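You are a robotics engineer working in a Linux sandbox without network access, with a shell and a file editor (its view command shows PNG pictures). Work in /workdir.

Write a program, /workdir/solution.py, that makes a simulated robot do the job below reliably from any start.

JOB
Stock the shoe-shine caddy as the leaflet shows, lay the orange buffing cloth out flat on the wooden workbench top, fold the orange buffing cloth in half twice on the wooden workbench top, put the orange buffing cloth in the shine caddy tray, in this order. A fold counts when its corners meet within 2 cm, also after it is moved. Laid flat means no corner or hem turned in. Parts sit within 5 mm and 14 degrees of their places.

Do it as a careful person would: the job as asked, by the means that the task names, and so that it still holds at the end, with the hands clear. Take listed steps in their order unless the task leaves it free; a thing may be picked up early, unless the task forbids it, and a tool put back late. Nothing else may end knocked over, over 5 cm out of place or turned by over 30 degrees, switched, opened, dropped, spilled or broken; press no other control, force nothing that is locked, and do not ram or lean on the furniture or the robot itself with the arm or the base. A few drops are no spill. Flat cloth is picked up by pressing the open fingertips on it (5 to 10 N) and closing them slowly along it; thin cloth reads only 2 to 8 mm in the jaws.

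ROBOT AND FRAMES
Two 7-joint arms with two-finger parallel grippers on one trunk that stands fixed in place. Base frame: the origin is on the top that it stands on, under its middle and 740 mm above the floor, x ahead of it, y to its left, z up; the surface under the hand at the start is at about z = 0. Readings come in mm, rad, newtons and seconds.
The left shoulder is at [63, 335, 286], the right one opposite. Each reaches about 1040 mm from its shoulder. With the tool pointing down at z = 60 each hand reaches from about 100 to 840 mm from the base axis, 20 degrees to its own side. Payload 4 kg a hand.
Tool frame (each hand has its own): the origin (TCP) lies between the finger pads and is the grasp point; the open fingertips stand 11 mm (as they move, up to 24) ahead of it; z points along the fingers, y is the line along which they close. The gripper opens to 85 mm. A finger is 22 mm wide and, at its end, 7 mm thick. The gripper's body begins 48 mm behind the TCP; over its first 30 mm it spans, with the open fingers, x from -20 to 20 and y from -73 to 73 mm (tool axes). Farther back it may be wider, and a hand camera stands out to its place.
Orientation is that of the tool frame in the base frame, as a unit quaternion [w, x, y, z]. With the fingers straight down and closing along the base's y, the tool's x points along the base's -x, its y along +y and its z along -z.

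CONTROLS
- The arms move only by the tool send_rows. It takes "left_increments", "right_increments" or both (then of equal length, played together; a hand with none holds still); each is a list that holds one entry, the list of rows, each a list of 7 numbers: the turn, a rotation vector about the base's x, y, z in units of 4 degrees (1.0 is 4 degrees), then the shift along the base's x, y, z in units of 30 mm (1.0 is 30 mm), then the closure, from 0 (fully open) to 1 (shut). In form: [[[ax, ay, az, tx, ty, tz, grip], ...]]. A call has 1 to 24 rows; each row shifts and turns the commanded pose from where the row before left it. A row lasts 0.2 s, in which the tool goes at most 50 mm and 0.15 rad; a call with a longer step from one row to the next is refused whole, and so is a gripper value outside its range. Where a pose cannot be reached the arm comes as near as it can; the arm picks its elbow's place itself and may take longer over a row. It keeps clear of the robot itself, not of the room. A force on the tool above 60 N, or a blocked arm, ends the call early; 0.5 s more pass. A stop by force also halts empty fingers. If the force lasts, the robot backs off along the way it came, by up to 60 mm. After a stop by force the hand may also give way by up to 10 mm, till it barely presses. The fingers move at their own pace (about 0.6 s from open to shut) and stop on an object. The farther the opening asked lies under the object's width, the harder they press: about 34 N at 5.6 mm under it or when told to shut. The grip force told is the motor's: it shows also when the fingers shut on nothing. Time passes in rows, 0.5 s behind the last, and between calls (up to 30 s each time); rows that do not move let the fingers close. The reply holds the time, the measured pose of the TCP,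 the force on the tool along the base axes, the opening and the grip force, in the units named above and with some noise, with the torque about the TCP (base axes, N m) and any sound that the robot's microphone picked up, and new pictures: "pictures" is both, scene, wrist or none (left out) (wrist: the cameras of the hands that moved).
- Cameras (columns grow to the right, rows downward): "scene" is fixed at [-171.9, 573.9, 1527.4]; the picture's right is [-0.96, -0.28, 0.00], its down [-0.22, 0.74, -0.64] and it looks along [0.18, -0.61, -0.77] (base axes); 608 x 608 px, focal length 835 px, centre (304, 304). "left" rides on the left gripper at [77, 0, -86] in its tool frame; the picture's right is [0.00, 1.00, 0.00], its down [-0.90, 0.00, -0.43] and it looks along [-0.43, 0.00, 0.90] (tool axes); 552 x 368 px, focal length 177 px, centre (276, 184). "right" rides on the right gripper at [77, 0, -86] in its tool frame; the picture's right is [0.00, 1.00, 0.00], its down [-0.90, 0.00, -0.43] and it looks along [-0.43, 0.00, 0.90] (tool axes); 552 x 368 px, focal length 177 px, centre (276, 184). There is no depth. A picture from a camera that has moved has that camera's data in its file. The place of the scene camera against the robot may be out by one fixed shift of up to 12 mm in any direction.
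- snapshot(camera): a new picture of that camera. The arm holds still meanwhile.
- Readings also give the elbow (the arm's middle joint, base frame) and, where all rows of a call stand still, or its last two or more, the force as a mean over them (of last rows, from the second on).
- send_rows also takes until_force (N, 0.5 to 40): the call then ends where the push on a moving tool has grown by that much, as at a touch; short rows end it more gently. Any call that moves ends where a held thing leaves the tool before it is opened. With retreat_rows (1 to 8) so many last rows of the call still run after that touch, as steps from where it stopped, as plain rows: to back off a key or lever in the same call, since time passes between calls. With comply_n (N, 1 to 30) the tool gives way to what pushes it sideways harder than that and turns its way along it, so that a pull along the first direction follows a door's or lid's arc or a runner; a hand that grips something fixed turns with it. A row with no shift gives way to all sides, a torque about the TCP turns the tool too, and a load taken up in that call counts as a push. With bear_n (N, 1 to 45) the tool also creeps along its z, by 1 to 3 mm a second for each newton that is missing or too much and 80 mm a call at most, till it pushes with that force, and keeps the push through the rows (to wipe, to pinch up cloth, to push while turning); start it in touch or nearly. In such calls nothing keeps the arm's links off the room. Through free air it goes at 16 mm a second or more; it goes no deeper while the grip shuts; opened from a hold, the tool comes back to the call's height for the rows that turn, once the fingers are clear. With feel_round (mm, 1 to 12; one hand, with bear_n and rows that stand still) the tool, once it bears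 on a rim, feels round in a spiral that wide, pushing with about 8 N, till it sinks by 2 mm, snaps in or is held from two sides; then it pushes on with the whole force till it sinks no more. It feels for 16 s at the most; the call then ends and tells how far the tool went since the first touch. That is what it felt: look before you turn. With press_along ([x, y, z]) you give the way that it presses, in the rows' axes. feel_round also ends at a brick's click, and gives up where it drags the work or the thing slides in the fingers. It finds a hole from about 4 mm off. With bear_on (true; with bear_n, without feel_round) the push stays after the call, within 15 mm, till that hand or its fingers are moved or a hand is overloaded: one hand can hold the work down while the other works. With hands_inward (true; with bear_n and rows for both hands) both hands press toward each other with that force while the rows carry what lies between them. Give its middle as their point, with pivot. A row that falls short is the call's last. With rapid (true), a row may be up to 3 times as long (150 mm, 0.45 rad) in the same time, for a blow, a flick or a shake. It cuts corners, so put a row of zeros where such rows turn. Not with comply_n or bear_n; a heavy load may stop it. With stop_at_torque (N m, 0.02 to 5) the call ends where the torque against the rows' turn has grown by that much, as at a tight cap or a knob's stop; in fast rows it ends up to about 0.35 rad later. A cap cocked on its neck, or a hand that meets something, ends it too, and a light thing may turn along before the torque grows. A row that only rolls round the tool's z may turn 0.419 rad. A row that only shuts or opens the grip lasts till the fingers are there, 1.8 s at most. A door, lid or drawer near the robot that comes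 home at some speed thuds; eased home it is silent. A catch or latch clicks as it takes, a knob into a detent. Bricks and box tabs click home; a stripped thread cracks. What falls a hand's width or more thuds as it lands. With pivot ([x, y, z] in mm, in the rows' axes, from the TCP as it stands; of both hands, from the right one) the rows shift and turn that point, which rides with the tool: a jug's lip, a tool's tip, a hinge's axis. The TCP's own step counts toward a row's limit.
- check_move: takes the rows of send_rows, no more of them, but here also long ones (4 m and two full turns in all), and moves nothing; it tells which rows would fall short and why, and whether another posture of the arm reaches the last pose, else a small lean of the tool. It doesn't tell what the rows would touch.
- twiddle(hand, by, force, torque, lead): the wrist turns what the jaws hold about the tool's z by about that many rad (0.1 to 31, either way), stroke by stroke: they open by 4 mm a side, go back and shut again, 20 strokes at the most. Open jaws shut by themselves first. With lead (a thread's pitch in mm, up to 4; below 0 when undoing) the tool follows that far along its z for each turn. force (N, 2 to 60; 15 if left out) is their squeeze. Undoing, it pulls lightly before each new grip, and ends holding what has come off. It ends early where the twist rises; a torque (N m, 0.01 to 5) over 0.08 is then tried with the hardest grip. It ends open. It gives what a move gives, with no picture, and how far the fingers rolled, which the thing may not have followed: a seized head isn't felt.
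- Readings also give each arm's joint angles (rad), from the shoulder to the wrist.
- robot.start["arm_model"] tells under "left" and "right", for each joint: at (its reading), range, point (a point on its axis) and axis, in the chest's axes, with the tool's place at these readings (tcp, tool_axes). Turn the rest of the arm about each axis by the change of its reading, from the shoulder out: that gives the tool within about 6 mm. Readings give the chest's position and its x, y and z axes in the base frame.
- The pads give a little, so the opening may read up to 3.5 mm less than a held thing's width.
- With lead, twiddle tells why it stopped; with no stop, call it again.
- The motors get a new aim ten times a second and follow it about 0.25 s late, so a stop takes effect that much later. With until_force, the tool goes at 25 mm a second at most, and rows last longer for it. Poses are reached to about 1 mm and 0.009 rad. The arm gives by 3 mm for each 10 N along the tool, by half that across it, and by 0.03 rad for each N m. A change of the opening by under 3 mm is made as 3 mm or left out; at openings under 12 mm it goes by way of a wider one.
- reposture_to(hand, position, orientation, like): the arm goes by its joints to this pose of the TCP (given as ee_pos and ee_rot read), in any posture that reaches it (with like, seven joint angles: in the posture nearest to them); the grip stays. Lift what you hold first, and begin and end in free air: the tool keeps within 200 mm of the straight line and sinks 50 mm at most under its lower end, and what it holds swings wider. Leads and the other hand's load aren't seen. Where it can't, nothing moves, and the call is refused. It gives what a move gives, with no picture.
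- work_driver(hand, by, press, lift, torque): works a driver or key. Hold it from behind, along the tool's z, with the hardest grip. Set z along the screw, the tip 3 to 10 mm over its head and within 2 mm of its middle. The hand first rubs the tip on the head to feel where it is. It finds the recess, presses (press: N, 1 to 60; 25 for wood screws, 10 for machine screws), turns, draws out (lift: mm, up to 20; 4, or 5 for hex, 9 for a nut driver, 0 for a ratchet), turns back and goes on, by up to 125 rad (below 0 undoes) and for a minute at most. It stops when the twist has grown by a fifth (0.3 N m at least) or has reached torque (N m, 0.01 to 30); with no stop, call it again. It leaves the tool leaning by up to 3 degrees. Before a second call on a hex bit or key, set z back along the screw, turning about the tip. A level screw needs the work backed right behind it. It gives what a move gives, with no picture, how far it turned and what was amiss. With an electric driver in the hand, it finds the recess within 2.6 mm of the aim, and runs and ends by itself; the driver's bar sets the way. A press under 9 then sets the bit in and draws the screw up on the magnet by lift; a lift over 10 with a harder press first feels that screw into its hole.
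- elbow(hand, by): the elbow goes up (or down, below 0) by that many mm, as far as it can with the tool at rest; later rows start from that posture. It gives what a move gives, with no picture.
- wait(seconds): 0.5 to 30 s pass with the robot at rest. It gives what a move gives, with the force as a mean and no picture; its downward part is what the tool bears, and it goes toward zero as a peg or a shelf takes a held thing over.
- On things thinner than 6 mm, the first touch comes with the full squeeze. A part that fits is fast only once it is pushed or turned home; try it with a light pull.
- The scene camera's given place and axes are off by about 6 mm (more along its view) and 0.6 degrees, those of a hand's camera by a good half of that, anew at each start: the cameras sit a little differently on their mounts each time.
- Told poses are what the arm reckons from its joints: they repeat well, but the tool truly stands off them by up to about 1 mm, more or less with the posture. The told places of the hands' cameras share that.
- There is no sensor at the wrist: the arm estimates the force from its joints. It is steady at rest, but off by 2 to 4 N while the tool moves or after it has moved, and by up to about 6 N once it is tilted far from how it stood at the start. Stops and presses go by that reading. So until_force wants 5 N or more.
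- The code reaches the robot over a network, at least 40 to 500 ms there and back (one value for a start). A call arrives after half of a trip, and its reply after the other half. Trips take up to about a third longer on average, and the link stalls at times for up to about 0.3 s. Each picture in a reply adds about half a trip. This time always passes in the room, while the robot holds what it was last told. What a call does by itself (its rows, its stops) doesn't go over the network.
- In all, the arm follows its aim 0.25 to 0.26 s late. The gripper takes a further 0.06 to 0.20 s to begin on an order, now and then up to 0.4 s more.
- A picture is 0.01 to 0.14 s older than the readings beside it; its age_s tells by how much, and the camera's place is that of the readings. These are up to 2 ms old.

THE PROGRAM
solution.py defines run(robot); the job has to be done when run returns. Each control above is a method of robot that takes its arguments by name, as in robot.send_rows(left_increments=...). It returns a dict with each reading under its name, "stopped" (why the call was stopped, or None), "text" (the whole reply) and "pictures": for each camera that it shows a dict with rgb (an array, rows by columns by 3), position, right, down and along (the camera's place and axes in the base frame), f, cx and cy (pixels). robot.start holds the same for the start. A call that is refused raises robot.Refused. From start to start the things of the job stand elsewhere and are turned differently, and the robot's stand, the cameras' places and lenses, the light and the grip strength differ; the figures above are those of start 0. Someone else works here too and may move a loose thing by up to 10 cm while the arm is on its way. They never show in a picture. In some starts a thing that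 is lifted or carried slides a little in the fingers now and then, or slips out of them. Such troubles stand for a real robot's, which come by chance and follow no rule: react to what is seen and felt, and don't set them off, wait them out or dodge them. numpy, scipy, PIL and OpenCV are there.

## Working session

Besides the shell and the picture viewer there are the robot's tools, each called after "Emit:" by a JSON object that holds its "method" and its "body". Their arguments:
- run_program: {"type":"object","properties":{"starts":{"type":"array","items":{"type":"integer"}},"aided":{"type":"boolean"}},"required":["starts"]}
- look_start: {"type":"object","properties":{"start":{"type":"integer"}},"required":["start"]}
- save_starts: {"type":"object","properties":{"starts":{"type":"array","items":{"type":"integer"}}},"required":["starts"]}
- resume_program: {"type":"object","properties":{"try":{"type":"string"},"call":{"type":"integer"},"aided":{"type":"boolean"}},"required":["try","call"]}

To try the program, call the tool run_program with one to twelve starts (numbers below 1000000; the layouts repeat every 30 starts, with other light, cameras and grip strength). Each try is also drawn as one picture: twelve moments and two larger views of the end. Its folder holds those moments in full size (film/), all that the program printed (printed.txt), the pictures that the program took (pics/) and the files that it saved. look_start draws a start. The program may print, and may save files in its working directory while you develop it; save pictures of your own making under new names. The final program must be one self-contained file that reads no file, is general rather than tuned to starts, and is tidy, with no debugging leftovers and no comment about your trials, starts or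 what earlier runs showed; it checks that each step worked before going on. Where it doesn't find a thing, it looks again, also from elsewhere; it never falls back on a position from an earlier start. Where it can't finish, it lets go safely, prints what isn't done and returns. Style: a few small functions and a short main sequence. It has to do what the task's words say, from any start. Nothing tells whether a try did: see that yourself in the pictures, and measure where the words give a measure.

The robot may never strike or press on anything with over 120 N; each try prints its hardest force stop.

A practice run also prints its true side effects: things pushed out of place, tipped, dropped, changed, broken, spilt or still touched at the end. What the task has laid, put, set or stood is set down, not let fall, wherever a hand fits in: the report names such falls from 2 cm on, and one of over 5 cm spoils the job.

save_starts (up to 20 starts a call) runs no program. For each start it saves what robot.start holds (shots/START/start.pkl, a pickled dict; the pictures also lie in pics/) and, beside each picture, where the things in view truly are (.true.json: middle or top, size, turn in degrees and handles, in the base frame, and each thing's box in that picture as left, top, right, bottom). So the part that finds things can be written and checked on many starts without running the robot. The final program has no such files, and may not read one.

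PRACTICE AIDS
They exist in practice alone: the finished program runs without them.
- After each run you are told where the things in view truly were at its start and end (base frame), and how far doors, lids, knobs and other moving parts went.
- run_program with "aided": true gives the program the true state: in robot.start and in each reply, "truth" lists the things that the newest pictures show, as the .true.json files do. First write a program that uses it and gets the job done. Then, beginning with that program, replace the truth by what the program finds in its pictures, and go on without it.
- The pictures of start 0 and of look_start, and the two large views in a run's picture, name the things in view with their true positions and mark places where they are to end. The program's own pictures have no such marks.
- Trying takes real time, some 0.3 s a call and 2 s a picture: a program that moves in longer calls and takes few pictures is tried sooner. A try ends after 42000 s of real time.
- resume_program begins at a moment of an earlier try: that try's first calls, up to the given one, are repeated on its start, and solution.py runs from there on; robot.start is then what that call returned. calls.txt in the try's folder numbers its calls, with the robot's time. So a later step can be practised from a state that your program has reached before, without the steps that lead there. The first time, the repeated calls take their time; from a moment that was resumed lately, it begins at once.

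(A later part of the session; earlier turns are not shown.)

```bash
cd /workdir; head -c 29000 dev/p5_cloth.py
```

```text
# ---------------------------------------------------------------- seeing the cloth

SHORT, LONG = 294.0, 315.0
CLOTH = (SHORT * LONG) ** 0.5
V = dict(gap1=40, gap2=70, inset2=18, rolls=(0.85, 0.6), end=0.3, drop=12, end3=0.5, side3=0, roll=0.05)


def cloth_outline(view, bench):
    """The largest orange patch on the bench or in the tray, as evenly spaced points that run anticlockwise round it."""
    image = ((view.tones - bench.wood) @ np.float32([1, 0.6, 0, 0])) * view.free
    for z in (3, 24):
        orange = cv2.GaussianBlur(view.at(image, PLAN.points + UP * (z - 3)), (0, 0), 0.6) * bench.top
        mask = largest_patch(ndimage.binary_opening(orange > 0.3, iterations=6))
        if mask.sum() * PLAN.cell ** 2 < 0.05 * CLOTH ** 2:
            return None
        if not in_caddy(bench.caddy, PLAN.points[mask].mean(0)):
            break
    mask = largest_patch(ndimage.binary_opening(orange > (0.42 + z / 150) * np.median(orange[mask]), iterations=2))
    contour = max(cv2.findContours(mask.astype(np.uint8), cv2.RETR_EXTERNAL, cv2.CHAIN_APPROX_NONE)[0], key=len)
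    ring = PLAN.place(ndimage.gaussian_filter1d(contour[:, 0].astype(float), 1.0, axis=0, mode='wrap'))
    run = np.r_[0, np.cumsum(np.linalg.norm(np.roll(ring, -1, 0) - ring, axis=1))]
    even = np.arange(0, run[-1], 2.0)
    ring = np.stack([np.interp(even, run[:-1], ring[:, k], period=run[-1]) for k in range(3)], 1)
    return ring if area_of(ring) > 0 else ring[::-1]


def area_of(ring):
    return np.cross(ring, np.roll(ring, -1, 0))[:, 2].sum() / 2


def tips_of(ring):
    """The outline's points that stick out: the index of each, its inward bearing and its odds of being a corner."""
    def opening(near, far):
        ahead, behind = np.roll(ring, -far, 0) - np.roll(ring, -near, 0), np.roll(ring, far, 0) - np.roll(ring, near, 0)
        return np.arctan2(np.cross(ahead, behind)[:, 2], dot(ahead, behind)) % (2 * np.pi), ahead

    sharp, (wide, ahead) = opening(0, 12)[0], opening(4, 16)
    odds = 2.5 - 1.6 * np.maximum(sharp, 1.6) + 0.3 * np.exp(-((wide - np.pi / 2) / 0.4) ** 2)
    picks = np.flatnonzero((sharp == ndimage.minimum_filter1d(sharp, 21, mode='wrap')) & (sharp < max(2.6, sharp.min() + 0.1)))
    return [(k, bearing(ahead[k]) + wide[k] / 2, odds[k]) for k in picks]


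def hem_odds(ring, first, last):
    """The log odds that two tips are the corners of one hem: best if they are sharp and a long straight edge joins them."""
    edge = min((np.roll(ring, -i, 0)[:(j - i) % len(ring) + 1] for i, j in permutations((first[0], last[0]))), key=len)
    length, bent = np.linalg.norm(edge[-1] - edge[0]), np.ptp(edge @ np.cross(UP, unit(edge[-1] - edge[0])))
    return first[2] + last[2] + min(length, 290) / 80 - max(length - LONG - 3, 0) / 10 - 0.9 * np.log(bent + 3) - 9 * (length < 160)


def side_of(ring, a, b, reach):
    """The straight line, as a point and a direction, that the outline follows from near a to near b."""
    way = unit(b - a)
    share, off = (ring - a) @ way / np.linalg.norm(b - a), (ring - a) @ np.cross(UP, way)
    near = ring[(abs(off) < reach) & (abs(share - 0.5) < 0.42)]
    if len(near) < 15:
        return a, way
    return near.mean(0), np.linalg.svd(near - near.mean(0), full_matrices=False)[2][0]


class Sheet:
    """The cloth's outline, with the four-sided figure that fits it and how far the two differ."""

    def __init__(self, ring):
        corners = np.array([at_height(p, 3) for p in cv2.boxPoints(cv2.minAreaRect(ring[:, :2].astype(np.float32)))])
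        corners = corners if area_of(corners) > 0 else corners[::-1]
        for reach in (30, 14, 8):
            sides = [side_of(ring, corners[k - 1], corners[k], reach) for k in range(4)]
            corners = np.array([p + d * np.cross(q - p, e)[2] / (np.cross(d, e)[2] + 1e-9)
                                for (p, d), (q, e) in zip(sides, sides[1:] + sides[:1])])
        edges = np.roll(corners, -1, 0) - corners
        self.ring, self.corners, self.middle = ring, corners, ring.mean(0)
        self.share, self.sides = area_of(ring) / CLOTH ** 2, np.linalg.norm(edges, axis=1)
        self.blunt = np.linalg.norm(ring - corners[:, None], axis=-1).min(1)
        off = abs(np.cross(unit(edges), ring[:, None] - corners)[..., 2])
        self.ragged = np.array([off[off.argmin(1) == k, k].max(initial=0) for k in range(4)])
        self.lacking = min(np.tile([SHORT, LONG], 2) - self.sides, np.tile([LONG, SHORT], 2) - self.sides, key=np.linalg.norm)

    def is_whole(self, lacking, blunt):
        """Whether the outline is that of the whole cloth, with no side shorter and no corner blunter than that."""
        return self.lacking.max() < lacking and self.lacking.min() > -25 and max(*self.blunt, *self.ragged) < blunt

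    def side(self, k):
        return self.corners[[k, (k + 1) % 4]]

    def edge(self, way):
        """The two ends of the side that faces that way."""
        return self.side(((self.corners + np.roll(self.corners, -1, 0)) @ way).argmax())


def look_down(hands, bench, point, height):
    left, right = hands
    out = unit((point - right.shoulder) * [1, 1, 0])
    stand_by(left)
    swing(right, *right.eased(at_height(point - 60 * out, height), pointing(bearing(-out)), bench.solids + [left.at_rest()])[:2])
    return right.look()


def find_cloth(hands, bench, guess, height=440):
    """Looks down on the cloth from over its middle."""
    others = [bench.middle + bench.caddy.axes @ [u, v, 0] for u, v in ((0, 0), (0, -200), (300, -200))]
    for _ in range(6):
        ring = cloth_outline(look_down(hands, bench, guess, height), bench)
        if ring is not None and np.linalg.norm((ring.mean(0) - guess)[:2]) < 70:
            return Sheet(ring)
        if ring is None and not others:
            break
        guess = others.pop(0) if ring is None else ring.mean(0)
    raise Unfinished('the cloth is not to be seen')


def measure_brink(hands, bench):
    """Gives the left hand a resting place well away from the brink, and measures the bench's edge there from close by."""
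    left, brink = hands[0], bench.brink
    rests = [(at_height(left.shoulder + 320 * heading(angle), 430), pointing(angle + 2.17)) for angle in np.radians([-90, -60, -30])]
    left.rest = max(rests, key=lambda rest: 20 * min(left.room(*rest, OPEN, bench.solids), 10) + min(
        np.linalg.norm((rest[0] - place)[:2]) for place in (brink.origin, bench.middle)))
    view, edge = look_down(hands, bench, brink.world([-70, 0, 0]), 330), line([0, -80, 0], [0, 80, 0], 40)
    (by,), quality = fit_edges(lambda x: [view.drawn(placed(edge, brink.axes, brink.world([x[0], 0, 0])))], [0], [20], [view.edges], (9, 4, 2))
    note('brink', bench.caddy.local(brink.world([by, 0, 0])), quality)
    bench.brink = Frame(*brink.world([by, 0, 0])[:2], brink.yaw)


# ---------------------------------------------------------------- carrying the cloth

class Pinch:
    """A place to pinch: the point where the ridge comes to stand, its bearing and the opening to start from.

    Slant is the angle between the ridge and the cloth's trail when it is laid; leeway lists other turns that will do.
    With a sweep, one finger stays put and the other comes to it in that direction.
    """

    def __init__(self, point, ridge, gap, slant=np.pi / 2, leeway=(), sweep=0 * UP, level=0):
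        self.point, self.ridge, self.gap = at_height(point, level + 1), ridge, gap
        self.slant, self.turns, self.sweep = slant, np.r_[0, leeway], sweep

    def moved(self, old, new):
        """The same pinch once the cloth has gone from one frame to another."""
        return Pinch(new.world(old.local(self.point)), self.ridge + new.yaw - old.yaw, self.gap, self.slant, self.turns[1:])


class Carry:
    """A way to move the cloth: each hand's poses, from over its pinch, through the pinch, along its track."""

    def __init__(self, merit, *holds):
        self.merit, self.gap = merit, holds[0][1].gap
        self.poses = {hand: (pos, rot) for hand, _, pos, rot in holds}
        self.still = {hand: np.sign(rot[1, :, 1] @ pinch.sweep) for hand, pinch, _, rot in holds}
        self.lane, self.taut, self.pressed = None, False, False

    def at(self, k, up=0.0):
        return {hand: (pos[k] + UP * up, rot[k]) for hand, (pos, rot) in self.poses.items()}

    def rest(self, first):
        return [self.at(k) for k in range(first, len(next(iter(self.poses.values()))[0]))]

    def span(self, k):
        (a, _), (b, _) = self.poses.values()
        return np.linalg.norm(a[k] - b[k])

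    def widen(self, by, first):
        (a, _), (b, _) = self.poses.values()
        step = unit((a - b)[first:] * [1, 1, 0]) * by / 2
        a[first:] += step
        b[first:] -= step


def pinch_poses(hand, pinch, solids):
    """The poses in which the fingertips can stand on the cloth: their yaws, places, axes and merits."""
    turns, halves, pitches = np.array(list(product(pinch.turns, (0, np.pi), np.linspace(-0.6, 0.6, 7)))).T
    yaws = pinch.ridge + turns + halves
    rot = pointing(yaws, pitches)
    pos = pinch.point - pinch.gap / 2 * pinch.sweep - tip_ahead(pinch.gap) * rot[..., 2] + times(11 * abs(np.sin(pitches)) + 1, UP)
    room = np.min([hand.room(pos + UP * up, rot, pinch.gap, solids) for up in (0, 80)], axis=0)
    merit = np.minimum(room, 25) - 50 * abs(pitches) - 25 * abs(turns)
    return [values[room > 6] for values in (yaws, pos, rot, merit)]


def holds_for(hand, pinch, track, solids, other=None):
    """A hand's best ways to pinch and then to follow a track (points, and the cloth's turns and leans there).

    On a track with leans the hand moves as one with the cloth. On others it leans to gain room, also from the other
    hand, whose pinch and track are then given.
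    """
    firm = len(track) > 2
    points, others = (np.r_[[at_height(job[0].point, HOVER)], job[1][0]] for job in ((pinch, track), other or (pinch, track)))
    yaws, pos, rot, merit = pinch_poses(hand, pinch, solids + [hand_over(other[0].point)] if other and not firm else solids)
    if not len(yaws):
        return pos, rot, merit
    wanted = pointing(yaws[:, None] + np.r_[0, track[1]])
    _, rots, room = hand.eased(points, wanted, solids + [hand_over(others[:, None, None])] if other else solids, tip_ahead(0), 20)
    if firm:
        rots[:, 1:] = wanted[:, 1:] = turn(track[2]) @ turn(times(track[1], UP)) @ rot[:, None]
        room = hand.room(points - tip_ahead(0) * rots[..., 2], rots, 20, solids)
    leaning, room = arccos(dot(rots[..., 2], wanted[..., 2])), room.min(1)
    pos, rot = np.insert(points - tip_ahead(0) * rots[..., 2], 1, pos, axis=1), np.insert(rots, 1, rot, axis=1)
    swivel, twist = abs(np.diff(hand.posture(pos, rot)[1][..., [4, 6]], axis=1)).T
    merit = merit + np.minimum(room, 25) - 20 * (leaning.mean(1) + leaning[:, -1]) - 6 * firm * swivel.sum(0)
    merit = np.where((room > 5) & (twist.max(0) < np.pi), merit, -np.inf)
    best = [k for k in np.argsort(-merit) if merit[k] > -np.inf and (firm or merit[k] == merit[yaws == yaws[k]].max())]
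    return pos[best], rot[best], merit[best]


def hand_over(point):
    return Solid(point + UP * 230, [60, 0, 170])


def carries_for(hands, pinches, tracks, solids):
    """The ways in which one hand for each pinch can take it along its track."""
    jobs, found, gap = list(zip(pinches, tracks)), [], pinches[0].gap
    if len(jobs) == 1:
        return [Carry(merit, (hand, pinches[0], pos, rot)) for hand in hands for pos, rot, merit in zip(
            *holds_for(hand, *jobs[0], solids + [other.at_rest() for other in hands if other is not hand]))]
    for first, second in (hands, hands[::-1]):
        if unit(first.shoulder - second.shoulder) @ unit(tracks[0][0][-1] - tracks[1][0][-1]) < -0.3:
            continue
        a = holds_for(first, *jobs[0], solids, jobs[1])
        b = holds_for(second, *jobs[1], solids, jobs[0]) if len(a[2]) else a
        if len(b[2]):
            room = apart(first.balls(a[0][:, None], a[1][:, None], gap), second.balls(b[0], b[1], gap)).min(-1)
            merit = a[2][:, None] + b[2] + 0.6 * np.minimum(room, 70)
            i, j = np.unravel_index(np.where(room > 15, merit, -np.inf).argmax(), merit.shape)
            if room[i, j] > 15:
                found.append(Carry(merit[i, j], (first, pinches[0], a[0][i], a[1][i]), (second, pinches[1], b[0][j], b[1][j])))
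    return found


def touches_for(hands, pinches, solids):
    return carries_for(hands, pinches, [(pinch.point[None] + 60 * UP, [0]) for pinch in pinches], solids)


def lanes_on(bench, ahead, turns, shifts=(0, -50, 50)):
    """Places to lay cloth, as (merit, frame): it is drawn in along the frame's x and its held edge ends at the origin."""
    return [(-abs(by) / 5, Frame(*(bench.middle + ahead * heading(yaw) + by * bench.caddy.axes[:, 1])[:2], yaw))
            for yaw in bench.caddy.yaw + np.radians(turns) for by in shifts]


def trailing(hang, drop=12, roll=0.0, last_roll=0.0):
    """The way that lays hanging cloth out flat, as rows of place along the lane, height and roll of the hands.

    The hem touches down at a glancing angle. Rolling the fingers back keeps the lower layers from landing short.
    """
    return np.array([[-hang - 90, hang + 14, roll], [-0.95 * hang - 15, 0.92 * hang - 6, roll], [-0.5 * hang - 15, 0.45 * hang, roll],
                     [-25, 28, (roll + last_roll) / 2], [0, drop, last_roll]])


def tracks_to(lane, pinches, laying):
    """How the pinches, the left one first, lift the cloth and lay it in the lane; and how far it swings."""
    leans = times(np.r_[0, 0, laying[0, 2] / 2, laying[:, 2]], lane.axes[:, 1])
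    laying, left, right = lane.world(laying[:, [0, 2, 1]] * [1, 0, 1]), pinches[0].point, pinches[-1].point
    middle, over, high = at_height((left + right) / 2, 0), at_height(laying[0], 0), UP * (laying[0, 2] + 10)
    centres = np.r_[[middle + 40 * UP, middle + high, (middle + over) / 2 + high], laying]
    shares, tracks = np.interp(np.arange(len(centres)), [1, 3], [0, 1]), []
    swung = wrapped(lane.yaw + np.pi / 2 - bearing(left - right)) if len(pinches) == 2 else 0
    for side, pinch in zip((1, -1), pinches):
        turned = swung + wrapped(lane.yaw + np.pi + side * pinch.slant - pinch.ridge - swung)
        across = np.linalg.norm(left - right) * heading(lane.yaw + np.pi / 2 + (shares - 1) * swung)
        tracks.append((centres + side * across / 2, shares * turned, leans)[:2 + leans.any()])
    return tracks, swung


def carries_to(lanes, hands, pinches, laying, bench):
    """The ways to lay the cloth in these lanes. Of two pinches, the first ends on the left."""
    found = []
    for merit, lane in lanes:
        tracks, swung = tracks_to(lane, pinches, laying)
        for carry in carries_for(hands, pinches, tracks, bench.solids) if abs(swung) < (1.2 if laying[0, 2] else 2.2) else []:
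            carry.merit, carry.lane = carry.merit + merit - 8 * abs(tracks[0][1][-1]), lane
            found.append(carry)
    return found


def get_ready(hands, carries):
    """Takes the hands over the pinches of the best carry that the arms can follow, and returns it."""
    for carry in sorted(carries, key=lambda carry: -carry.merit)[:4]:
        if all(swing(hand, *carry.at(0)[hand]) if hand in carry.poses else stand_by(hand) for hand in hands[::-1]) and can_move(*carry.rest(1)):
            return carry
        stand_by(hands[0])
    return None


def holds_cloth(hand):
    return hand.opening == 0 and 0.6 < hand.gap < 25


def press_on(carry, force=8):
    """Sets the fingertips on the cloth. Returns whether they got there."""
    for hand in carry.poses:
        hand.opening = carry.gap
    return move(carry.at(1, up=80), carry.at(1, up=25), carry.at(1, up=10), carry.at(1, up=4)) and grip(list(carry.poses), carry.gap, rows=4, bear_n=force)


def stroke(carry, opening, force):
    """Opens or shuts fingers that press on the cloth."""
    paths, gaps = {}, {}
    for hand, still in carry.still.items():
        gaps[hand] = np.linspace(hand.opening, opening, int(abs(opening - hand.opening) / 6) + 2)[1:]
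        aside = times(still * (hand.opening - gaps[hand]) / 2, hand.rot[:, 1])
        ahead = times(np.maximum(tip_ahead(hand.opening) - tip_ahead(gaps[hand]), 0), hand.rot[:, 2])
        paths[hand] = [(pos, hand.rot) for pos in hand.pos + aside + ahead]
    return send(paths, gaps, bear_n=force)


def pinch_up(carry):
    """Presses the open fingertips on the cloth, shuts them and lifts a little."""
    if press_on(carry):
        stroke(carry, 0, 8)
        shift(carry.poses, UP * 15, step=10)


def tauten(carry):
    """Draws the hands apart till the cloth between them is straight, and widens the rest of the carry to match."""
    a, b = carry.poses
    way, before, slack = unit((a.pos - b.pos) * [1, 1, 0]), a.force - b.force, 300 - carry.span(5)
    move({a: (a.pos + way * slack / 2, a.rot), b: (b.pos - way * slack / 2, b.rot)}, step=2.5, until_force=7)
    pull = max(0.0, (before - a.force + b.force) @ way / 2)
    carry.widen((a.pos - b.pos) @ way - carry.span(5) - 0.6 * pull, 5)


def lay_down(carry):
    """Pinches the cloth, lifts it, lets it come to rest, lays it and lets go. Returns whether it stayed in hand."""
    hands = list(carry.poses)
    pinch_up(carry)
    note('carry', carry)
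    if carry.taut:
        carry.widen(min(230 - carry.span(5), 0), 3)
    done = all(holds_cloth(hand) for hand in hands) and move(*carry.rest(2)[:4], step=28)
    for hand in hands * done:
        hand.raise_elbow()
    if done and carry.taut:
        tauten(carry)
    done = done and move(*[carry.at(5)] * 6)
    note('hang', carry)
    done = done and move(*carry.rest(6), step=16)
    if not done and any(holds_cloth(hand) and hand.pos[2] > 70 for hand in hands):
        move(*carry.rest(2)[-2:], step=24)
    note('laid', carry)
    if done and carry.pressed:
        move(carry.at(-1, up=-6)) and grip(hands, 0, rows=4, bear_n=6) and stroke(carry, min(carry.gap + 8, 84), 6)
    grip(hands, max(hands[0].opening, 36), 3)
    shift(hands, UP * 36, step=12)
    note('open', carry)
    return done


# ---------------------------------------------------------------- spreading, folding and putting away

def corner_pinches(sheet, pair, flip):
    """Pinches on two tips of the outline, first the one that is to end on the left."""
    a, b = (Pinch(sheet.ring[k] + 28 * heading(inward), inward, 48, np.pi / 4 + flip * np.pi / 2, (-0.5, 0.5)) for k, inward, _ in pair)
    return (b, a) if (np.cross(a.point - b.point, heading(a.ridge) + heading(b.ridge))[2] > 0) == flip else (a, b)


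def spreads(hands, bench, sheet, held, flip):
    """The ways to hang the cloth up by two likely corners, other than those last held, and lay it out, perhaps flipped.

    If the best two are out of reach, places are preferred that bring them within it.
    """
    def worth(pair):
        again = sum(np.linalg.norm((sheet.ring[tip[0]] - point)[:2]) < 60 for tip in pair for point in held)
        return 100 * (hem_odds(sheet.ring, *pair) - 0.3 * again ** 2)

    found, wanted = [], None
    for pair in sorted(combinations(tips_of(sheet.ring), 2), key=worth, reverse=True)[:4]:
        if worth(pair) < -170 or found and worth(pair) + 150 < max(carry.merit for carry in found):
            break
        (left, right), lanes = corner_pinches(sheet, pair, flip), lanes_on(bench, 130, (90, -90))
        if wanted and not flip:
            now = Frame(*(left.point + right.point)[:2] / 2, bearing(left.point - right.point) - np.pi / 2)
            lanes += [(merit + 60, lane) for merit, lane in lanes + lanes_on(bench, 130, (60, -60, 120, -120), (0, -70))
                      if touches_for(hands, [pinch.moved(now, lane) for pinch in wanted], bench.solids)]
        for carry in carries_to(lanes, hands, [left, right], trailing(280, 22 if flip else 14), bench):
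            carry.merit, carry.taut, carry.pressed = carry.merit + worth(pair), True, not flip
            carry.info = dict(kind='F' if flip else 's', odds=round(worth(pair) / 100, 1), wanted=bool(wanted))
            found.append(carry)
        wanted = wanted or not found and (left, right)
    return found


def drags(hands, bench, sheet, held):
    """The ways to lift a heap by a likely corner, best the one that trailed farthest, and to trail it out."""
    def worth(tip):
        return 100 * tip[2] + min((np.linalg.norm(ring[tip[0]] - point) for point in held), default=0) / 2

    ring, found = sheet.ring, []
    path = np.array([[-380, 390, 0], [-330, 350, 0], [-200, 200, 0], [-30, 30, 0], [0, 14, 0]])
    for tip in sorted(tips_of(ring), key=worth, reverse=True)[:4]:
        point = ring[tip[0]] + 29 * heading(tip[1])
        pinch = Pinch(point, tip[1], 48, 0, (-0.8, 0.8), level=18 * in_caddy(bench.caddy, point))
        for carry in carries_to(lanes_on(bench, 160, (90, -90)), hands, [pinch], path, bench):
            carry.merit, carry.pressed = carry.merit + worth(tip), True
            found.append(carry)
    return found


def wipe(hands, bench, start, end):
    """Pins the cloth with one fingertip and wipes it out flat with the other, which is held a little higher."""
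    gap, out = np.linalg.norm(end - start), unit(end - start)
    pinch = Pinch(start, bearing(out) + np.pi / 2, gap, sweep=-out, level=20 * in_caddy(bench.caddy, start))
    carry = get_ready(hands, touches_for(hands, [pinch], bench.solids))
    if carry:
        (hand, (pos, rot)), = carry.poses.items()
        carry.gap, pos[1] = 0, pos[1] - out * gap / 2 + (tip_ahead(gap) - tip_ahead(0)) * rot[1, :, 2]
        rot[1] = turn(V['roll'] * np.cross(out, UP)) @ rot[1]
        note('wipe', end, -out, hand, 0)
        if press_on(carry, 6):
            stroke(carry, gap, 6)
        shift([hand], UP * 30, step=10)
        note('wipe', end, -out, hand, 2)
    rise(hands, bench.solids)


def wipe_corner(hands, bench, sheet, k):
    corner, flap = sheet.corners[k], np.clip(sheet.blunt[k], 24, 34)
    edge = sheet.ring[np.linalg.norm(sheet.ring - corner, axis=1).argmin()]
    inward = unit(sheet.middle - corner)
    inward = unit(edge - corner) if (edge - corner) @ inward > 10 else inward
    wipe(hands, bench, edge + (flap + 24) * inward, edge - min(flap, 58 - flap) * inward)


def tug(hands, bench, a, b):
    """Presses the shut fingertips on the two ends of a hem and strokes outward, which draws its pleats out."""
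    along = unit(b - a)
    for inset in (18, 55, 95):
        spots = [Pinch(corner + inset * np.cross(UP, along) + 24 * way, bearing(way), 0, leeway=np.array([1, -1, 2]) * np.pi / 4)
                 for corner, way in ((a, along), (b, -along))]
        carry = get_ready(hands, touches_for(hands, spots, bench.solids))
        if carry:
            break
    if carry and press_on(carry, 6):
        move({hand: (hand.pos - 16 * heading(spot.ridge), hand.rot) for hand, spot in zip(carry.poses, spots)}, step=3, bear_n=5)
        shift(hands, UP * 30, step=8)
    rise(hands, bench.solids)


def smooth(hands, bench, sheet, held):
    """Wipes out the corners and tugs the hems of a cloth that lies nearly flat."""
    for first in (True, False):
        rough = [k for k in range(4) if sheet.blunt[k] > 10 or first and max(sheet.lacking[[k - 1, k]]) > 15 and any(
            np.linalg.norm(sheet.corners[k] - point) < 70 for point in held)]
        if rough and sheet.is_whole(70, 45) and (first or sheet.share > before + 0.01):
            before = sheet.share
            for k in rough:
                wipe_corner(hands, bench, sheet, k)
            sheet = find_cloth(hands, bench, sheet.middle)
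            note('flat', sheet, 'w')
        else:
            break
    for _ in range(3):
        if sheet.is_whole(8, 12) or not sheet.is_whole(35, 14):
            break
        k, before = sheet.lacking.argmax(), sheet.lacking.sum()
        tug(hands, bench, *sheet.side(k))
        sheet = find_cloth(hands, bench, sheet.middle)
        note('flat', sheet, 't')
        if sheet.lacking.sum() > before - 4:
            break
    return sheet


def flatten(hands, bench, sheet):
    """Spreads and smooths the cloth till its outline is that of the whole square."""
    held, near_misses = [], 0
    for _ in range(30):
        flip = near_misses % 3 == 2 and sheet.is_whole(60, 45)
        near_misses += sheet.is_whole(60, 45)
        carry = (sheet.share > 0.28 and get_ready(hands, spreads(hands, bench, sheet, held, flip))
                 or get_ready(hands, drags(hands, bench, sheet, held)))
        if not carry:
            raise Unfinished('no edge of the cloth is within reach')
        done = lay_down(carry)
        held = [pos for pos, _ in carry.at(-1 if done else 1).values()]
        rise(hands, bench.solids)
        sheet = find_cloth(hands, bench, carry.lane.world([-CLOTH / 2, 0, 0]) if done else sheet.middle)
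        note('flat', sheet, getattr(carry, 'info', {}).get('kind', 'd') + 'x' * (not done))
        sheet = smooth(hands, bench, sheet, held)
        if sheet.is_whole(10, 12):
            return sheet
    raise Unfinished('the cloth does not lie flat')


def carried(hands, bench, carries):
    """Makes the best of these carries. Returns it, or None if the cloth did not get there."""
    carry = get_ready(hands, carries)
    done = carry and lay_down(carry)
    rise(hands, bench.solids)
    return carry if done else None


def halvings(hands, bench, ends, insets, gap, length, lanes):
    """The ways to lift cloth of that length by the two ends of its middle line and to lay it down doubled."""
    pinches = [Pinch(end + inset * unit(other - end), bearing(other - end), gap) for (end, other), inset in zip(permutations(ends), insets)]
    for roll in V['rolls']:
        laying = trailing((length - gap) / 2 + 6, V['drop'], roll, V['end'])
        found = [carry for order in permutations(pinches) for carry in carries_to(lanes, hands, order, laying, bench)]
        if found:
            break
    return found


def first_folds(hands, bench, sheet, lanes):
    return [carry for k in (0, 1) for carry in
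            halvings(hands, bench, (sheet.side(k).mean(0), sheet.side(k + 2).mean(0)), (14, 14), V['gap1'], sheet.sides[k], lanes)]


def second_folds(hands, bench, crease, hems, lanes):
    return halvings(hands, bench, (crease.mean(0), hems.mean(0)), (14, V['inset2']), V['gap2'], np.linalg.norm(crease[0] - crease[1]), lanes)


def slides(hands, bench, tip, out, overhang):
    """The ways to press on the folded cloth and slide it till this tip, which points that way, is over the bench's edge."""
    brink, pinch = bench.brink, Pinch(tip - 82 * out, bearing(out) + np.pi / 2, 50, level=4)
    start, end = brink.local(pinch.point), [overhang - 82, 0, pinch.point[2]]
    via = [np.clip(start[0] + 100, -280, max(start[0], -130)), 0, end[2]]
    points = brink.world(np.r_[np.linspace(start, via, 4)[1:], np.linspace(via, end, 4)[1:]])
    turns = wrapped(brink.yaw - bearing(out)) * np.minimum(np.arange(1, 7) / 3, 1)
    return carries_for(hands, [pinch], [(points, turns, 0 * points)], bench.solids)


def slide(carry):
    (hand, (pos, rot)), = carry.poses.items()
    if press_on(carry, 7):
        for place, axes in zip(pos[2:], rot[2:]):
            move({hand: (at_height(place, hand.pos[2]), axes)}, step=14, angle=0.06, bear_n=6)
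    shift([hand], 30 * UP, step=10)


def over(frame, along, aside, z, roll, facing):
    """The pose with the fingertips at that place of the frame, closing along its x and rolled to point back along it."""
    rot = turn(roll * frame.axes[:, 1]) @ pointing(frame.yaw + facing * np.pi / 2)
    return frame.world([along, aside, z]) - tip_ahead(0) * rot[:, 2], rot


TAKING = [(50, 0, 240, 0.1), (90, 0, 90, 0.8), (70, 0, 20, 1.15), (7, 0, 5, 1.15)]
LIFTING = [(0, 0, 50, 1.0), (-45, 0, 160, 0.5)]
STOWING = [(-270, -45, 340, 0.3), (-250, -40, 235, 0.5), (-190, -30, 200, 0.7), (-110, -8, 120, 0.85), (-25, 0, 48, 0.85), (0, 0, 29, 0.85)]


def stowing_way(hand, bench, lane, laying, facing):
    """The poses that take the cloth up from the brink, round the arm's own shoulder and down along the lane."""
    first, last = (bearing(place - hand.shoulder) for place in (bench.brink.world([-80, 0, 0]), lane.world(laying[0][:3])))
    arc = [over(Frame(*hand.shoulder[:2], angle), 215, 0, 340, 0, facing) for angle in np.linspace(first, last, 5)[:-1]]
    return [over(bench.brink, *row, facing) for row in LIFTING] + arc + [over(lane, *row, facing) for row in laying]
```

```bash
cd /workdir; cat dev/x_try.py dev/x_emb.py | cut -c1-400; cat dev/x_note.py dev/x_spy.py dev/x_cloth.py dev/mkr.sh dev/mkc.sh dev/mk.sh dev/rr.py dev/a42.py
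```

```text
def rec(name, hs, lane, tag='laid'):
    v = CTX['hands'][1].look(); c = np.mean([h.pos + 24 * h.rot[:, 2] for h in hs], 0); K = true_cloth()[1]; L = (K - c * [1, 1, 0]) @ lane.axes
    DATA.append(dict(tag=tag, stage=name, K=K, views=[keep(v)])); log(name, 'z', round(c[2]), r0(L), 'xy', spread_of(K[:, :2]), spread_of(K), [h.gap for h in hs])
def trial(spy, hands, bench):
    bench.find_brink(-207); measure_brink(hands, bench); B = bench.brink; h = hands[1]
    sheet = find_cloth(hands, bench, bench.middle, 330); note('f1', sheet, bench.caddy)
    K = true_cloth()[1]; x = -unit(at_height(K.mean(0) - sheet.middle, 0)); STAGE[0] = 'f2'; V.update(end=0.6)
    lane = carried(hands, bench, second_folds(hands, bench, sheet.edge(x), sheet.edge(-x), lanes_on(bench, 45, range(0, 360, 30), (0, -60)))).lane
    sheet = find_cloth(hands, bench, lane.world([-45, 0, 0]), 310); note('f2', sheet, lane); STAGE[0] = 'f3'
    tip = sheet.corners[np.linalg.norm(sheet.corners - true_cloth()[1].mean(0), axis=1).argmin()]
    carry = get_ready(hands, slides(hands, bench, tip, unit(tip - sheet.middle), 42)); log('slide', [x.side for x in carry.poses], r0(np.degrees(wrapped(B.yaw - bearing(tip - sheet.middle)))))
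    slide(carry); rise(hands, bench.solids)
    sheet = find_cloth(hands, bench, B.world([-60, 0, 0]), 310); note('f2', sheet, B); tip = B.local(sheet.corners[(sheet.corners @ B.axes[:, 0]).argmax()]); log('tip', r0(tip))
    B = bench.brink = Frame(*B.world([0, tip[1], 0])[:2], B.yaw); f = 1; h.opening = 60
    yaw = bench.caddy.yaw + np.radians(135); L = Frame(*(bench.caddy.world([0, 36, 0]) + 54 * heading(yaw))[:2], yaw)
    take = [{h: over(B, *r, f)} for r in TAKING]; way = [{h: p} for p in stowing_way(h, bench, L, STOWING, f)]
    log('ready', swing(h, *take[0][h]), can_move(*take[1:], *way), move(*take[1:3], step=24)); rec('before', [h], B)
    for d in (10, 17, 24, 35):
        move({h: over(B, max(tip[0] - d, 7), 0, 5, 1.15, f)}, step=8); grip([h], 0, 6); grip([h], 0, 2); rec('d%d' % d, [h], B)
        if d < 35: grip([h], 50, 3)
    move(*way[:3], step=20); rec('up', [h], B); move(*way[3:8], step=28); h.raise_elbow(); move(*[way[7]] * 6); rec('hang', [h], L)
    move(*way[8:], step=16); rec('laid', [h], L)
    grip([h], 20, 3); shift([h], -h.rot[:, 2] * 50, step=8); rise(hands, bench.solids)
    sheet = find_cloth(hands, bench, bench.caddy.world([0, 36, 0]), 310); note('f3', sheet, L)

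def resumed(robot):
    import zlib, base64
    d = pickle.loads(zlib.decompress(base64.b64decode(b'eJzt232wZgdB3/Hd7IawkFpqG0BMpiozzJYSDC8ypGVyb7PaJ2VNZKJEi6a4m73JbmaTTbN32yTCuLXktdtKhye0sRZiq9NIUKmU0aLOvYyD9Q3bQS3ScVomvCm0kI4FsZSmd+9z7+/sNrub3wk3fuPe7+cP7stzznPO89vvufAPR7ff/+GtW1a9ebrz2Pa/f+jQvumx59585KZbbn/pG687dOvCS286cnDxwJ5bb91z+/TY+W+8deG6QzcfXrz1yHWL07dNj527euT02Hk375sd8rbp7i13Tndt3Tu9e3r1dOfurbu33zndf+6xc/ct3n7LwvFTzrn+ldN775m9uu3Y
    if 'left_ee_pos' not in spy.start: spy.start.update(spy.wait(seconds=0.5))
    hands = [Hand(spy, s) for s in ('left', 'right')]; hands[1].mount = d['mount']; b = Bench.__new__(Bench)
    for h in hands: h.opening = h.gap if h.gap > 20 else 0
    b.wood, b.caddy, b.top, b.middle = d['wood'], Frame(*d['caddy']), d['top'], d['middle']; b.fixed = [Solid(*s) if isinstance(s, tuple) else Heap(s) for s in d['fixed']]
    b.furnish(Frame(*b.caddy.world([170, 345, 0])[:2], b.caddy.yaw), [Part(k, b.caddy.world(k.well), UP) for k in KINDS]); CTX.update(hands=hands, bench=b); LIMIT[0] = 1e9
    return spy, hands, b
def vary(): pass
def run(robot):
    import traceback
    try: trial(*resumed(robot))
    except Exception: log(traceback.format_exc()[-500:])
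    dump()

NPIC = [0]; STAGE = ['flat']; CTX = {}
def spread_of(K): return round(max(np.linalg.norm(a - b) for a, b in combinations(K, 2)))
def true_cloth(): c = SPY[0].T['orange buffing cloth']; return c, np.array(c['own_corners'], float)
def keep(v): return (v.picture, v.pos, v.rot, v.gap)
def peek(tag, point, outward, z=55):
    hands, bench = CTX['hands'], CTX['bench']; r = hands[1]; r.opening = OPEN
    pos, rot, room = r.eased(at_height(point - 5 * outward, z), pointing(bearing(-outward), 0.5), bench.solids)
    if room > 5 and travel(r, (pos, rot), bench.solids):
        v = r.look(); DATA.append(dict(tag=tag, t=SPY[0].t, K=true_cloth()[1], views=[keep(v)]))
    rise([r], bench.solids)
def note(tag, x, *more):
    spy = SPY[0]
    if tag in ('parts', 'close', 'near', 'held', 'down', 'felt', 'plan'): return note_stock(tag, x, *more)
    if tag == 'brink': return log(tag, r1(x), r1(more))
    if tag == 'leaflet':
        t = spy.T['caddy leaflet']; f = lambda F: (*r0(F.origin[:2]), r0(np.degrees(wrapped(F.yaw))))
        return log(tag, round(spy.t), 'seen', f(x), 'expected', f(more[0]), 'true', r0(t['centre'][:2]), t['yaw'])
    if tag == 'wipe':
        inward, h, n = more; v = h.look() if n else None; c, K = true_cloth(); j = np.linalg.norm(K - x, axis=1).argmin(); q = K[j] - at_height(x, 0)
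        DATA.append(dict(tag='wipe%d' % n, t=spy.t, K=K, corner=x, inward=inward, views=[keep(v)] if n else [])); CTX.setdefault('w', []).append(r0([q @ inward, q @ np.cross(UP, inward), q[2]]))
        if n == 2: log('  wipe', h.side[0], j, *CTX.pop('w'), 'gap', h.gap)
        return
    if isinstance(x, Carry):
        hs = list(x.poses); r = CTX['hands'][1]; see = tag != 'open' and (STAGE[0] != 'flat' or tag != 'carry' and CTX.get('share', 0) > 0.55); v = r.look() if see else None; c, K = true_cloth(); tips = np.array([h.pos + tip_ahead(h.gap) * h.rot[:, 2] for h in hs])
        DATA.append(dict(tag=tag, stage=STAGE[0], t=spy.t, K=K, open=c['lies_open'], tips=tips, gaps=[h.gap for h in hs], lane=[*x.lane.origin[:2], x.lane.yaw], V=dict(V), info=getattr(x, 'info', None), views=[keep(v)] if see else []))
        if tag == 'carry': log(f'  carry t{spy.t:.0f}', ''.join(h.side[0] for h in hs), 'lane', r0(CTX['bench'].caddy.local(x.lane.origin)[:2]), r0(np.degrees(wrapped(x.lane.yaw - CTX['bench'].caddy.yaw))), 'm', round(x.merit), *getattr(x, 'info', {}).values(), 'gaps', [h.gap for h in hs])
        return
    c, K = true_cloth(); NPIC[0] += 1; pic = spy.last['pictures']['right']; r = CTX['hands'][1]; W = View(pic, r.pos, r.rot, r.gap, r.mount)
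    DATA.append(dict(tag=tag, t=spy.t, K=K, ring=x.ring, open=c['lies_open'], top=c['top_z'], how=more[0] if tag == 'flat' else tag, V=dict(V), views=[keep(W)]))
    CTX['share'] = x.share; ctr = x.middle; n = 260; k = 1.9 if x.share > 0.35 or tag == 'flat' else 1.1
    I, J = np.meshgrid(np.arange(n), np.arange(n)); X = np.stack([(I - n / 2) * k, (n / 2 - J) * k, I * 0 + 20 * (tag == 'f3')], -1) @ CTX['bench'].caddy.axes.T + ctr
    im = sample(pic['rgb'], W.project(X))[:, :, ::-1].copy()
    for q in (K - ctr) @ CTX['bench'].caddy.axes: cv2.circle(im, (int(round(n / 2 + q[0] / k)), int(round(n / 2 - q[1] / k))), 2, (255, 0, 0), -1)
    cv2.putText(im, f'{NPIC[0]}{more[0] if tag == "flat" else tag} ' + (f'{c["lies_open"]}' if tag in ('flat', 'f1') else f'{spread_of(K)}'), (4, 252), 0, .7, (255, 255, 255), 2); cv2.imwrite(f'top_{NPIC[0]:02d}{tag}.png', im)
    t = f'{NPIC[0]} {more[0] if tag == "flat" else tag} t{spy.t:.0f} share {x.share:.2f} ' + (f'sides {r0(x.sides)} blunt {r0(x.blunt)} rag {x.ragged.max():.0f} ' if x.share > 0.8 or tag != 'flat' else '') + f'| open {c["lies_open"]} top {c["top_z"]:.0f}'
    if tag == 'flat': log(t, r0(np.linalg.norm(K - np.roll(K, -1, 0), axis=1)), r0(K[:, 2]) if x.share > 0.8 else '')
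    else: L = more[0].local(K); log(t, r0(L), 'spread', spread_of(K) if tag != 'f1' else sorted(round(np.linalg.norm(a - b)) for a, b in combinations(K, 2))[:2])
    vary()
def dump():
    if 'bench' in CTX: b = CTX['bench']; pickle.dump((DATA, CTX['hands'][1].mount, b.wood, [*b.caddy.origin[:2], b.caddy.yaw]), open('data.pkl', 'wb'))


# ---- dev only: truth bookkeeping, logging
import pickle, sys
LOG = open('log.txt', 'w', buffering=1); CALLS = open('moves.txt', 'w', buffering=1); SPY = []; DATA = []; LIMIT = [1900]
def log(*a): print(*a, file=LOG); print('#', *a, file=CALLS)
def r0(x): return np.round(np.asarray(x, float)).astype(int).tolist()
def r1(x): return np.round(np.asarray(x, float), 1).tolist()
class Spy:
    def __init__(s, robot):
        s.r = robot; s.start = robot.start; s.Refused = robot.Refused; s.T = {}; s.t = 0; s.n = 0; s.note(robot.start); SPY.append(s)
    def note(s, rep):
        for t in rep.get('truth') or []: s.T[t['name']] = t
        s.t = rep.get('time_s', s.t); s.last = rep
        for l in rep['text'].split('\n'):
            if l and not l.startswith(('time_s', 'left_', 'right_', 'chest', 'taken', 'left joints', 'right joints', 'stops so far', 'hardest press')) and 'changed by as much' not in l and 'every row' not in l:
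                log('  !', s.t, l.replace('out of reach, approached as far as the arm can', 'short')[:170])
        return rep
    def __getattr__(s, name):
        def call(**k):
            try: rep = s.note(getattr(s.r, name)(**k))
            except s.Refused as e: log('  ! refused', name, str(e)[:150]); raise
            if s.t > LIMIT[0]: raise Unfinished('dev time limit')
            s.n += 1; f = sys._getframe(1); who = []
            while f and len(who) < 2:
                if f.f_code.co_name not in ('send', 'move', 'grip', 'shift', '<listcomp>', '<genexpr>'): who.append(f.f_code.co_name)
                f = f.f_back
            hs = [h for h in ('left', 'right') if (h + '_increments' in k or k.get('hand') == h) and h + '_ee_pos' in rep]
            print(s.n, s.t, '<'.join(who), name[:4], {a: b for a, b in k.items() if np.isscalar(b) and a != 'hand'} or '', 'STOP' if rep.get('stopped') else '',
                  *[f"{h[0]}{r1(rep[h + '_ee_pos'])} F{r0(rep[h + '_contact_force'])} g{rep[h + '_finger_gap']} q{r1(rep[h + '_joint angles'])}" for h in hs], file=CALLS)
            return rep
        return call
TRUE = dict(zip([k.name for k in KINDS], ('black polish tin', 'tan polish tin', 'leather cream bottle', 'polish dauber')))
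def part_error(p):
    if p is None: return None
    t = SPY[0].T.get(TRUE[p.kind.name]); c = p.at(p.kind.length / 2); tilt = round(float(np.degrees(arccos(p.axis[2]))))
    return (p.kind.name[:3], r1(c - t['centre']), tilt, t['tilt']) if t else (p.kind.name[:3], r0(c), tilt)
def note_stock(tag, *a):
    spy = SPY[0]
    if tag in ('parts', 'close', 'near', 'held'):
        log(tag, round(spy.t), *[part_error(p) for p in a[0]], r1(np.multiply(a[2:], 100)) or '')
        DATA.append(dict(tag=tag, t=spy.t, parts=[p and (p.kind.name, p.foot, p.axis) for p in a[0]], T=dict(spy.T), views=[(v.picture, v.pos, v.rot, v.gap) for v in a[1]]))
    elif tag == 'plan': log(' plan', round(spy.t), r0(np.degrees(a[0][:2])), a[0][2], 'take z', r1(a[1][1][:, 2]), 'give z', r1(a[2][1][:, 2]), 'y', r1(a[2][1][:, 1]), 'high', r0(a[3][0][0][2]))
    else: log(' ', tag, round(spy.t), r1(a[0]))
def choose(*a): return a[CTX['rng'].integers(len(a))]
def vary(): V.update(grip=choose(*'SAB'))
def vary_folds(): V.update(gap1=choose(36, 42), low=choose(False, True), gap2=choose(70, 84), force2=choose(8, 18), inset2=choose(14, 24), fold2=choose(*'MMC'), tray=choose('corner', 'crease'))
def run(robot):
    import traceback
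    spy = Spy(robot); hands = [Hand(spy, s) for s in ('left', 'right')]
    try:
        bench = survey(hands); T = spy.T; CTX.update(hands=hands, bench=bench, rng=np.random.default_rng(abs(int(T['caddy leaflet']['centre'][0] + 7 * T['caddy leaflet']['centre'][1]))))
        for kind in KINDS * STOCK:
            try: stock(hands[1], bench, kind)
            except Exception: log(traceback.format_exc()[-300:])
        log('stocked', spy.t); rise(hands, bench.solids)
        if not STOCK: bench.furnish(bench.leaflet, [Part(k, np.array(T[TRUE[k.name]]['centre']) - UP * k.length / 2, UP) for k in KINDS if TRUE[k.name] in T] + [Part(k, bench.caddy.world(k.well), UP) for k in KINDS])
        slide_leaflet(hands, bench, Frame(*bench.caddy.world([170, 345, 0])[:2], bench.caddy.yaw), 50)
        sheet = find_cloth(hands, bench, bench.middle - 220 * bench.caddy.axes[:, 1]); note('flat', sheet, 'h'); lanes = {}
        while True:
            STAGE[0] = 'flat'; sheet = flatten(hands, bench, sheet); vary_folds()
            key = V['fold2'], V['low']; lanes[key] = lanes.get(key) or fold_lanes(hands, bench)
            STAGE[0] = 'f1'; first = carried(hands, bench, first_folds(hands, bench, sheet, lanes[key]))
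            sheet = find_cloth(hands, bench, first.lane.world([-70, 0, 0]) if first else bench.middle, 330)
            if not first: continue
            note('f1', sheet, first.lane); x = first.lane.axes[:, 0]
            STAGE[0] = 'f2'; second = carried(hands, bench, second_folds(hands, bench, sheet.edge(x), sheet.edge(-x)))
            sheet = find_cloth(hands, bench, second.lane.world([-60, 0, 0]) if second else bench.middle, 310)
            if not second: continue
            note('f2', sheet, second.lane); x = second.lane.axes[:, 0]
            if V['fold2'] == 'C':
                for pos, rot in second.at(-1).values():
                    p = pos + 24 * rot[:, 2]; wipe(hands, bench, p + 27 * x, p - 55 * x)
                sheet = find_cloth(hands, bench, sheet.middle, 310); note('f2', sheet, second.lane)
            K = true_cloth()[1]
            if spread_of(K) > 60: continue
            way = unit(at_height(K.mean(0) - sheet.middle, 0)); peek('p2', K.mean(0), way)
            STAGE[0] = 'f3'; third = carried(hands, bench, stowings(hands, bench, sheet, way, x))
            sheet = find_cloth(hands, bench, bench.caddy.world([0, 36, 0]) if third else sheet.middle, 330)
            if third: note('f3', sheet, third.lane)
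    except Exception:
        log(traceback.format_exc()[-300:])
    dump()
STOCK = 1
cd /workdir/dev; ./mk.sh p0_head p1_view p2_arm p3_find p4_stock p4b_leaflet p5_cloth x_spy x_note x_emb x_try
cd /workdir/dev; ./mk.sh p0_head p1_view p2_arm p3_find p4_stock p4b_leaflet p5_cloth x_spy x_note x_cloth
#!/bin/bash
cd /workdir/dev; F=""; for f in "$@"; do F="$F $f.py"; done; cat $F > ../solution.py; python3 -m py_compile ../solution.py; date
from lib import *
d=sorted(glob.glob('/workdir/runs/*_start*'))[-1]; print(d, os.popen('date +%H:%M').read().strip())
for l in open(d+'/log.txt'):
    if 'short: row 1' not in l: print(l.rstrip().replace(', ',',')[:200])
D=pickle.load(open(d+'/data.pkl','rb'))[0]; ims=[]
for r in D:
    if r['views'] and 'ring' not in r and r['tag'] in (sys.argv[1].split(',') if len(sys.argv)>1 else ()):
        im=np.ascontiguousarray(r['views'][0][0]['rgb'][60:320,146:406,::-1]); cv2.putText(im,r.get('stage','')+r['tag'],(4,16),0,.5,(255,255,255),1); ims.append(im)
ims=[cv2.imread(f) for f in sorted(glob.glob(d+'/top_*png'))]+ims; c=min(len(ims),6); ims+=[0*ims[0]]*(-len(ims)%c)
cv2.imwrite('/workdir/view/a.jpg',np.vstack([np.hstack(ims[i:i+c]) for i in range(0,len(ims),c)]),[1,90])
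from lib import *
import glob,sys
run=sys.argv[1]; stage=sys.argv[2]; tags=sys.argv[3].split(','); only=sys.argv[4:]
f=lambda K:' '.join(','.join(str(v) for v in k) for k in r0(K))
for d in sorted(glob.glob(f'/workdir/runs/{run}_start*'),key=lambda s:int(s.split('start')[1])):
    if only and d.split('start')[1] not in only: continue
    D=pickle.load(open(d+'/data.pkl','rb'))[0]
    for i,r in enumerate(D):
        if r['tag']=='carry' and r['stage']==stage:
            j=next((j for j in range(i,len(D)) if 'ring' in D[j]),None)
            if j is None: continue
            prev=[x for x in D[:i] if 'ring' in x][-1]
            L=Frame(*r['lane']); print('==',d.split('start')[1],round(r['t']),'gaps',r['gaps'],D[i+1]['gaps'],'sides',r0(Sheet(prev['ring']).sides),*[r['V'].get(k) for k in dict(f1=['gap1'],f2=['fold2','gap2','force2','inset2','low'],f3=['tray'])[stage]])
            c=r['tips'].mean(0)*[1,1,0]; A=L.axes
            if len(r['tips'])==2:
                y=unit((r['tips'][0]-r['tips'][1])*[1,1,0]); y=y*np.sign((D[j-1]['tips'][0]-D[j-1]['tips'][1])@L.axes[:,1]); A=np.array([np.cross(y,UP),y,UP]).T
            K0=(prev['K']-c)@A; o=np.lexsort((K0[:,0],K0[:,1]>0)) if stage=='f1' else np.lexsort((K0[:,2],K0[:,0]>K0[:,0].mean())) if stage=='f2' else np.argsort(K0[:,2])
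            print('  pre ',f(K0[o]),'| tips',f((r['tips']-c)@A),'| id',o)
            for x in D[i:j+1]:
                if 'tips' in x: c=x['tips'].mean(0)*([1,1,1] if x['tag']=='hang' else [1,1,0])
                if x['tag'] in tags or 'ring' in x: print('  '+x['tag'][:4].ljust(4),f((x['K'][o]-c)@(A if x['tag']=='carry' else L.axes)))
```

Emit:
{"method": "resume_program", "body": {"try": "045_start9", "call": 321, "aided": true}}

```text
start 9: the program ran to its end; ended at 919 s after 78 calls; force stops 0; side effects: none; picture: runs/053_start9/film.png
truly, at the start (base frame, mm): black polish tin middle [36.0, -776.0, 21.0], turned 72.0 degrees; tan polish tin middle [112.0, -725.0, 24.0], turned 175.0 degrees; leather cream bottle middle [215.0, -791.0, 36.0], turned -152.0 degrees; polish dauber middle [221.0, -690.0, 55.0], turned -12.0 degrees; orange buffing cloth middle [212.0, -175.0, 21.0], its own corners [[167.0, -143.0, 1.0], [114.0, -197.0, 26.0], [273.0, -159.0, 8.0], [276.0, -106.0, 2.0]], 23% lying open; wooden workbench top top [340.0, -340.0, 0.0], turned -90.0 degrees; shine caddy tray top [181.0, -535.0, 18.0], turned -90.0 degrees; blue work t-shirt middle [482.0, 143.0, 44.0], its own corners (two of the hem, then the upper outer ends) [[388.0, 135.0, 4.0], [492.0, 161.0, 2.0], [401.0, 14.0, 12.0], [413.0, 202.0, 1.0]], the middle of its top edge [592.0, 111.0, 4.0], 12% lying open; shining board middle [145.0, -590.0, 6.0], turned -90.0 degrees; wooden shine caddy middle [145.0, -535.0, 28.0], turned -90.0 degrees; caddy leaflet middle [494.0, -399.0, 133.0], turned -85.0 degrees
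truly, at the end (base frame, mm): black polish tin middle [40.0, -458.0, 30.0], turned 174.0 degrees; tan polish tin middle [41.0, -521.0, 30.0], turned 158.0 degrees; leather cream bottle middle [42.0, -577.0, 54.0], turned -169.0 degrees; polish dauber middle [42.0, -619.0, 61.0], turned -69.0 degrees; orange buffing cloth middle [167.0, -566.0, 30.0], its own corners [[242.0, -490.0, 22.0], [239.0, -493.0, 19.0], [232.0, -486.0, 21.0], [150.0, -494.0, 20.0]], 24% lying open; wooden workbench top top [340.0, -340.0, 0.0], turned -90.0 degrees; shine caddy tray top [188.0, -530.0, 18.0], turned -89.0 degrees; wooden shine caddy middle [152.0, -531.0, 28.0], turned -89.0 degrees; shining board middle [145.0, -590.0, 6.0], turned -90.0 degrees; blue work t-shirt middle [482.0, 143.0, 44.0], its own corners (two of the hem, then the upper outer ends) [[388.0, 135.0, 4.0], [492.0, 161.0, 2.0], [401.0, 14.0, 12.0], [413.0, 202.0, 1.0]], the middle of its top edge [592.0, 111.0, 4.0], 12% lying open
```

```bash
cd /workdir; python3 dev/rr.py hang,laid; python3 dev/a42.py 053 f2 hang,laid
```

```text
/workdir/runs/053_start9 11:54
brink [-370.0,-204.4,0.0] [1.0]
1 f1 t759 share 0.49 sides [155,295,157,292] blunt [1,1,4,4] rag 3 | open 0.51 top 17 [[-235,165,6],[-488,312,9],[-486,321,1],[-228,174,1]] spread [12,12]
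  carry t784 lr lane [-373,291] -180 m 94 gaps [4.4,6.1]
2 f2 t808 share 0.26 sides [163,135,156,170] blunt [27,1,1,1] rag 20 | open 0.27 top 25 [[-116,86,7],[-115,78,3],[-121,73,4],[-144,50,1]] spread 46
slide ['left'] -49
3 f2 t847 share 0.25 sides [161,136,157,165] blunt [23,5,1,7] rag 18 | open 0.28 top 25 [[21,-23,5],[14,-17,2],[15,-9,3],[15,21,-7]] spread 46
tip [33,-6,3]
ready True True True
before z 20 [[-48,-18,5],[-55,-12,2],[-54,-4,3],[-54,26,-7]] xy 44 46 [60.4]
d10 z 5 [[-3,-17,5],[-10,-11,2],[-9,-3,3],[-9,27,-7]] xy 44 46 [0.0]
d17 z 5 [[4,-18,5],[-2,-12,1],[-1,-4,3],[-1,26,-7]] xy 44 46 [0.0]
d24 z 6 [[10,-18,11],[3,-12,8],[5,-4,8],[8,26,0]] xy 44 45 [2.5]
d35 z 6 [[12,-18,12],[6,-12,8],[6,-4,8],[10,25,-1]] xy 43 45 [2.5]
up z 339 [[-19,-4,353],[-12,-3,345],[-3,-1,345],[32,-28,314]] xy 56 69 [2.5]
hang z 235 [[6,-17,247],[3,-13,240],[3,-5,240],[37,19,188]] xy 47 75 [2.5]
laid z 34 [[9,-17,43],[4,-13,38],[4,-5,37],[-48,51,19]] xy 88 92 [2.5]
4 f3 t919 share 0.22 sides [108,150,153,168] blunt [2,4,1,10] rag 13 | open 0.24 top 58 [[21,-12,22],[17,-12,19],[17,-2,21],[-47,51,20]] spread 92
== 9 784 gaps [4.4, 6.1] [4.4, 6.1] sides [155, 295, 157, 292] None 70 None 18 None
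  pre  -148,70,1 -146,82,6 150,75,1 147,84,9 | tips 0,59,15 0,-59,13 | id [3 0 2 1]
  hang 11,50,-132 -46,78,-103 -8,75,-123 7,79,-120
  laid -143,49,1 -115,85,6 -121,72,3 -115,78,2
  f2   -144,49,1 -116,85,7 -121,72,4 -115,77,3
```

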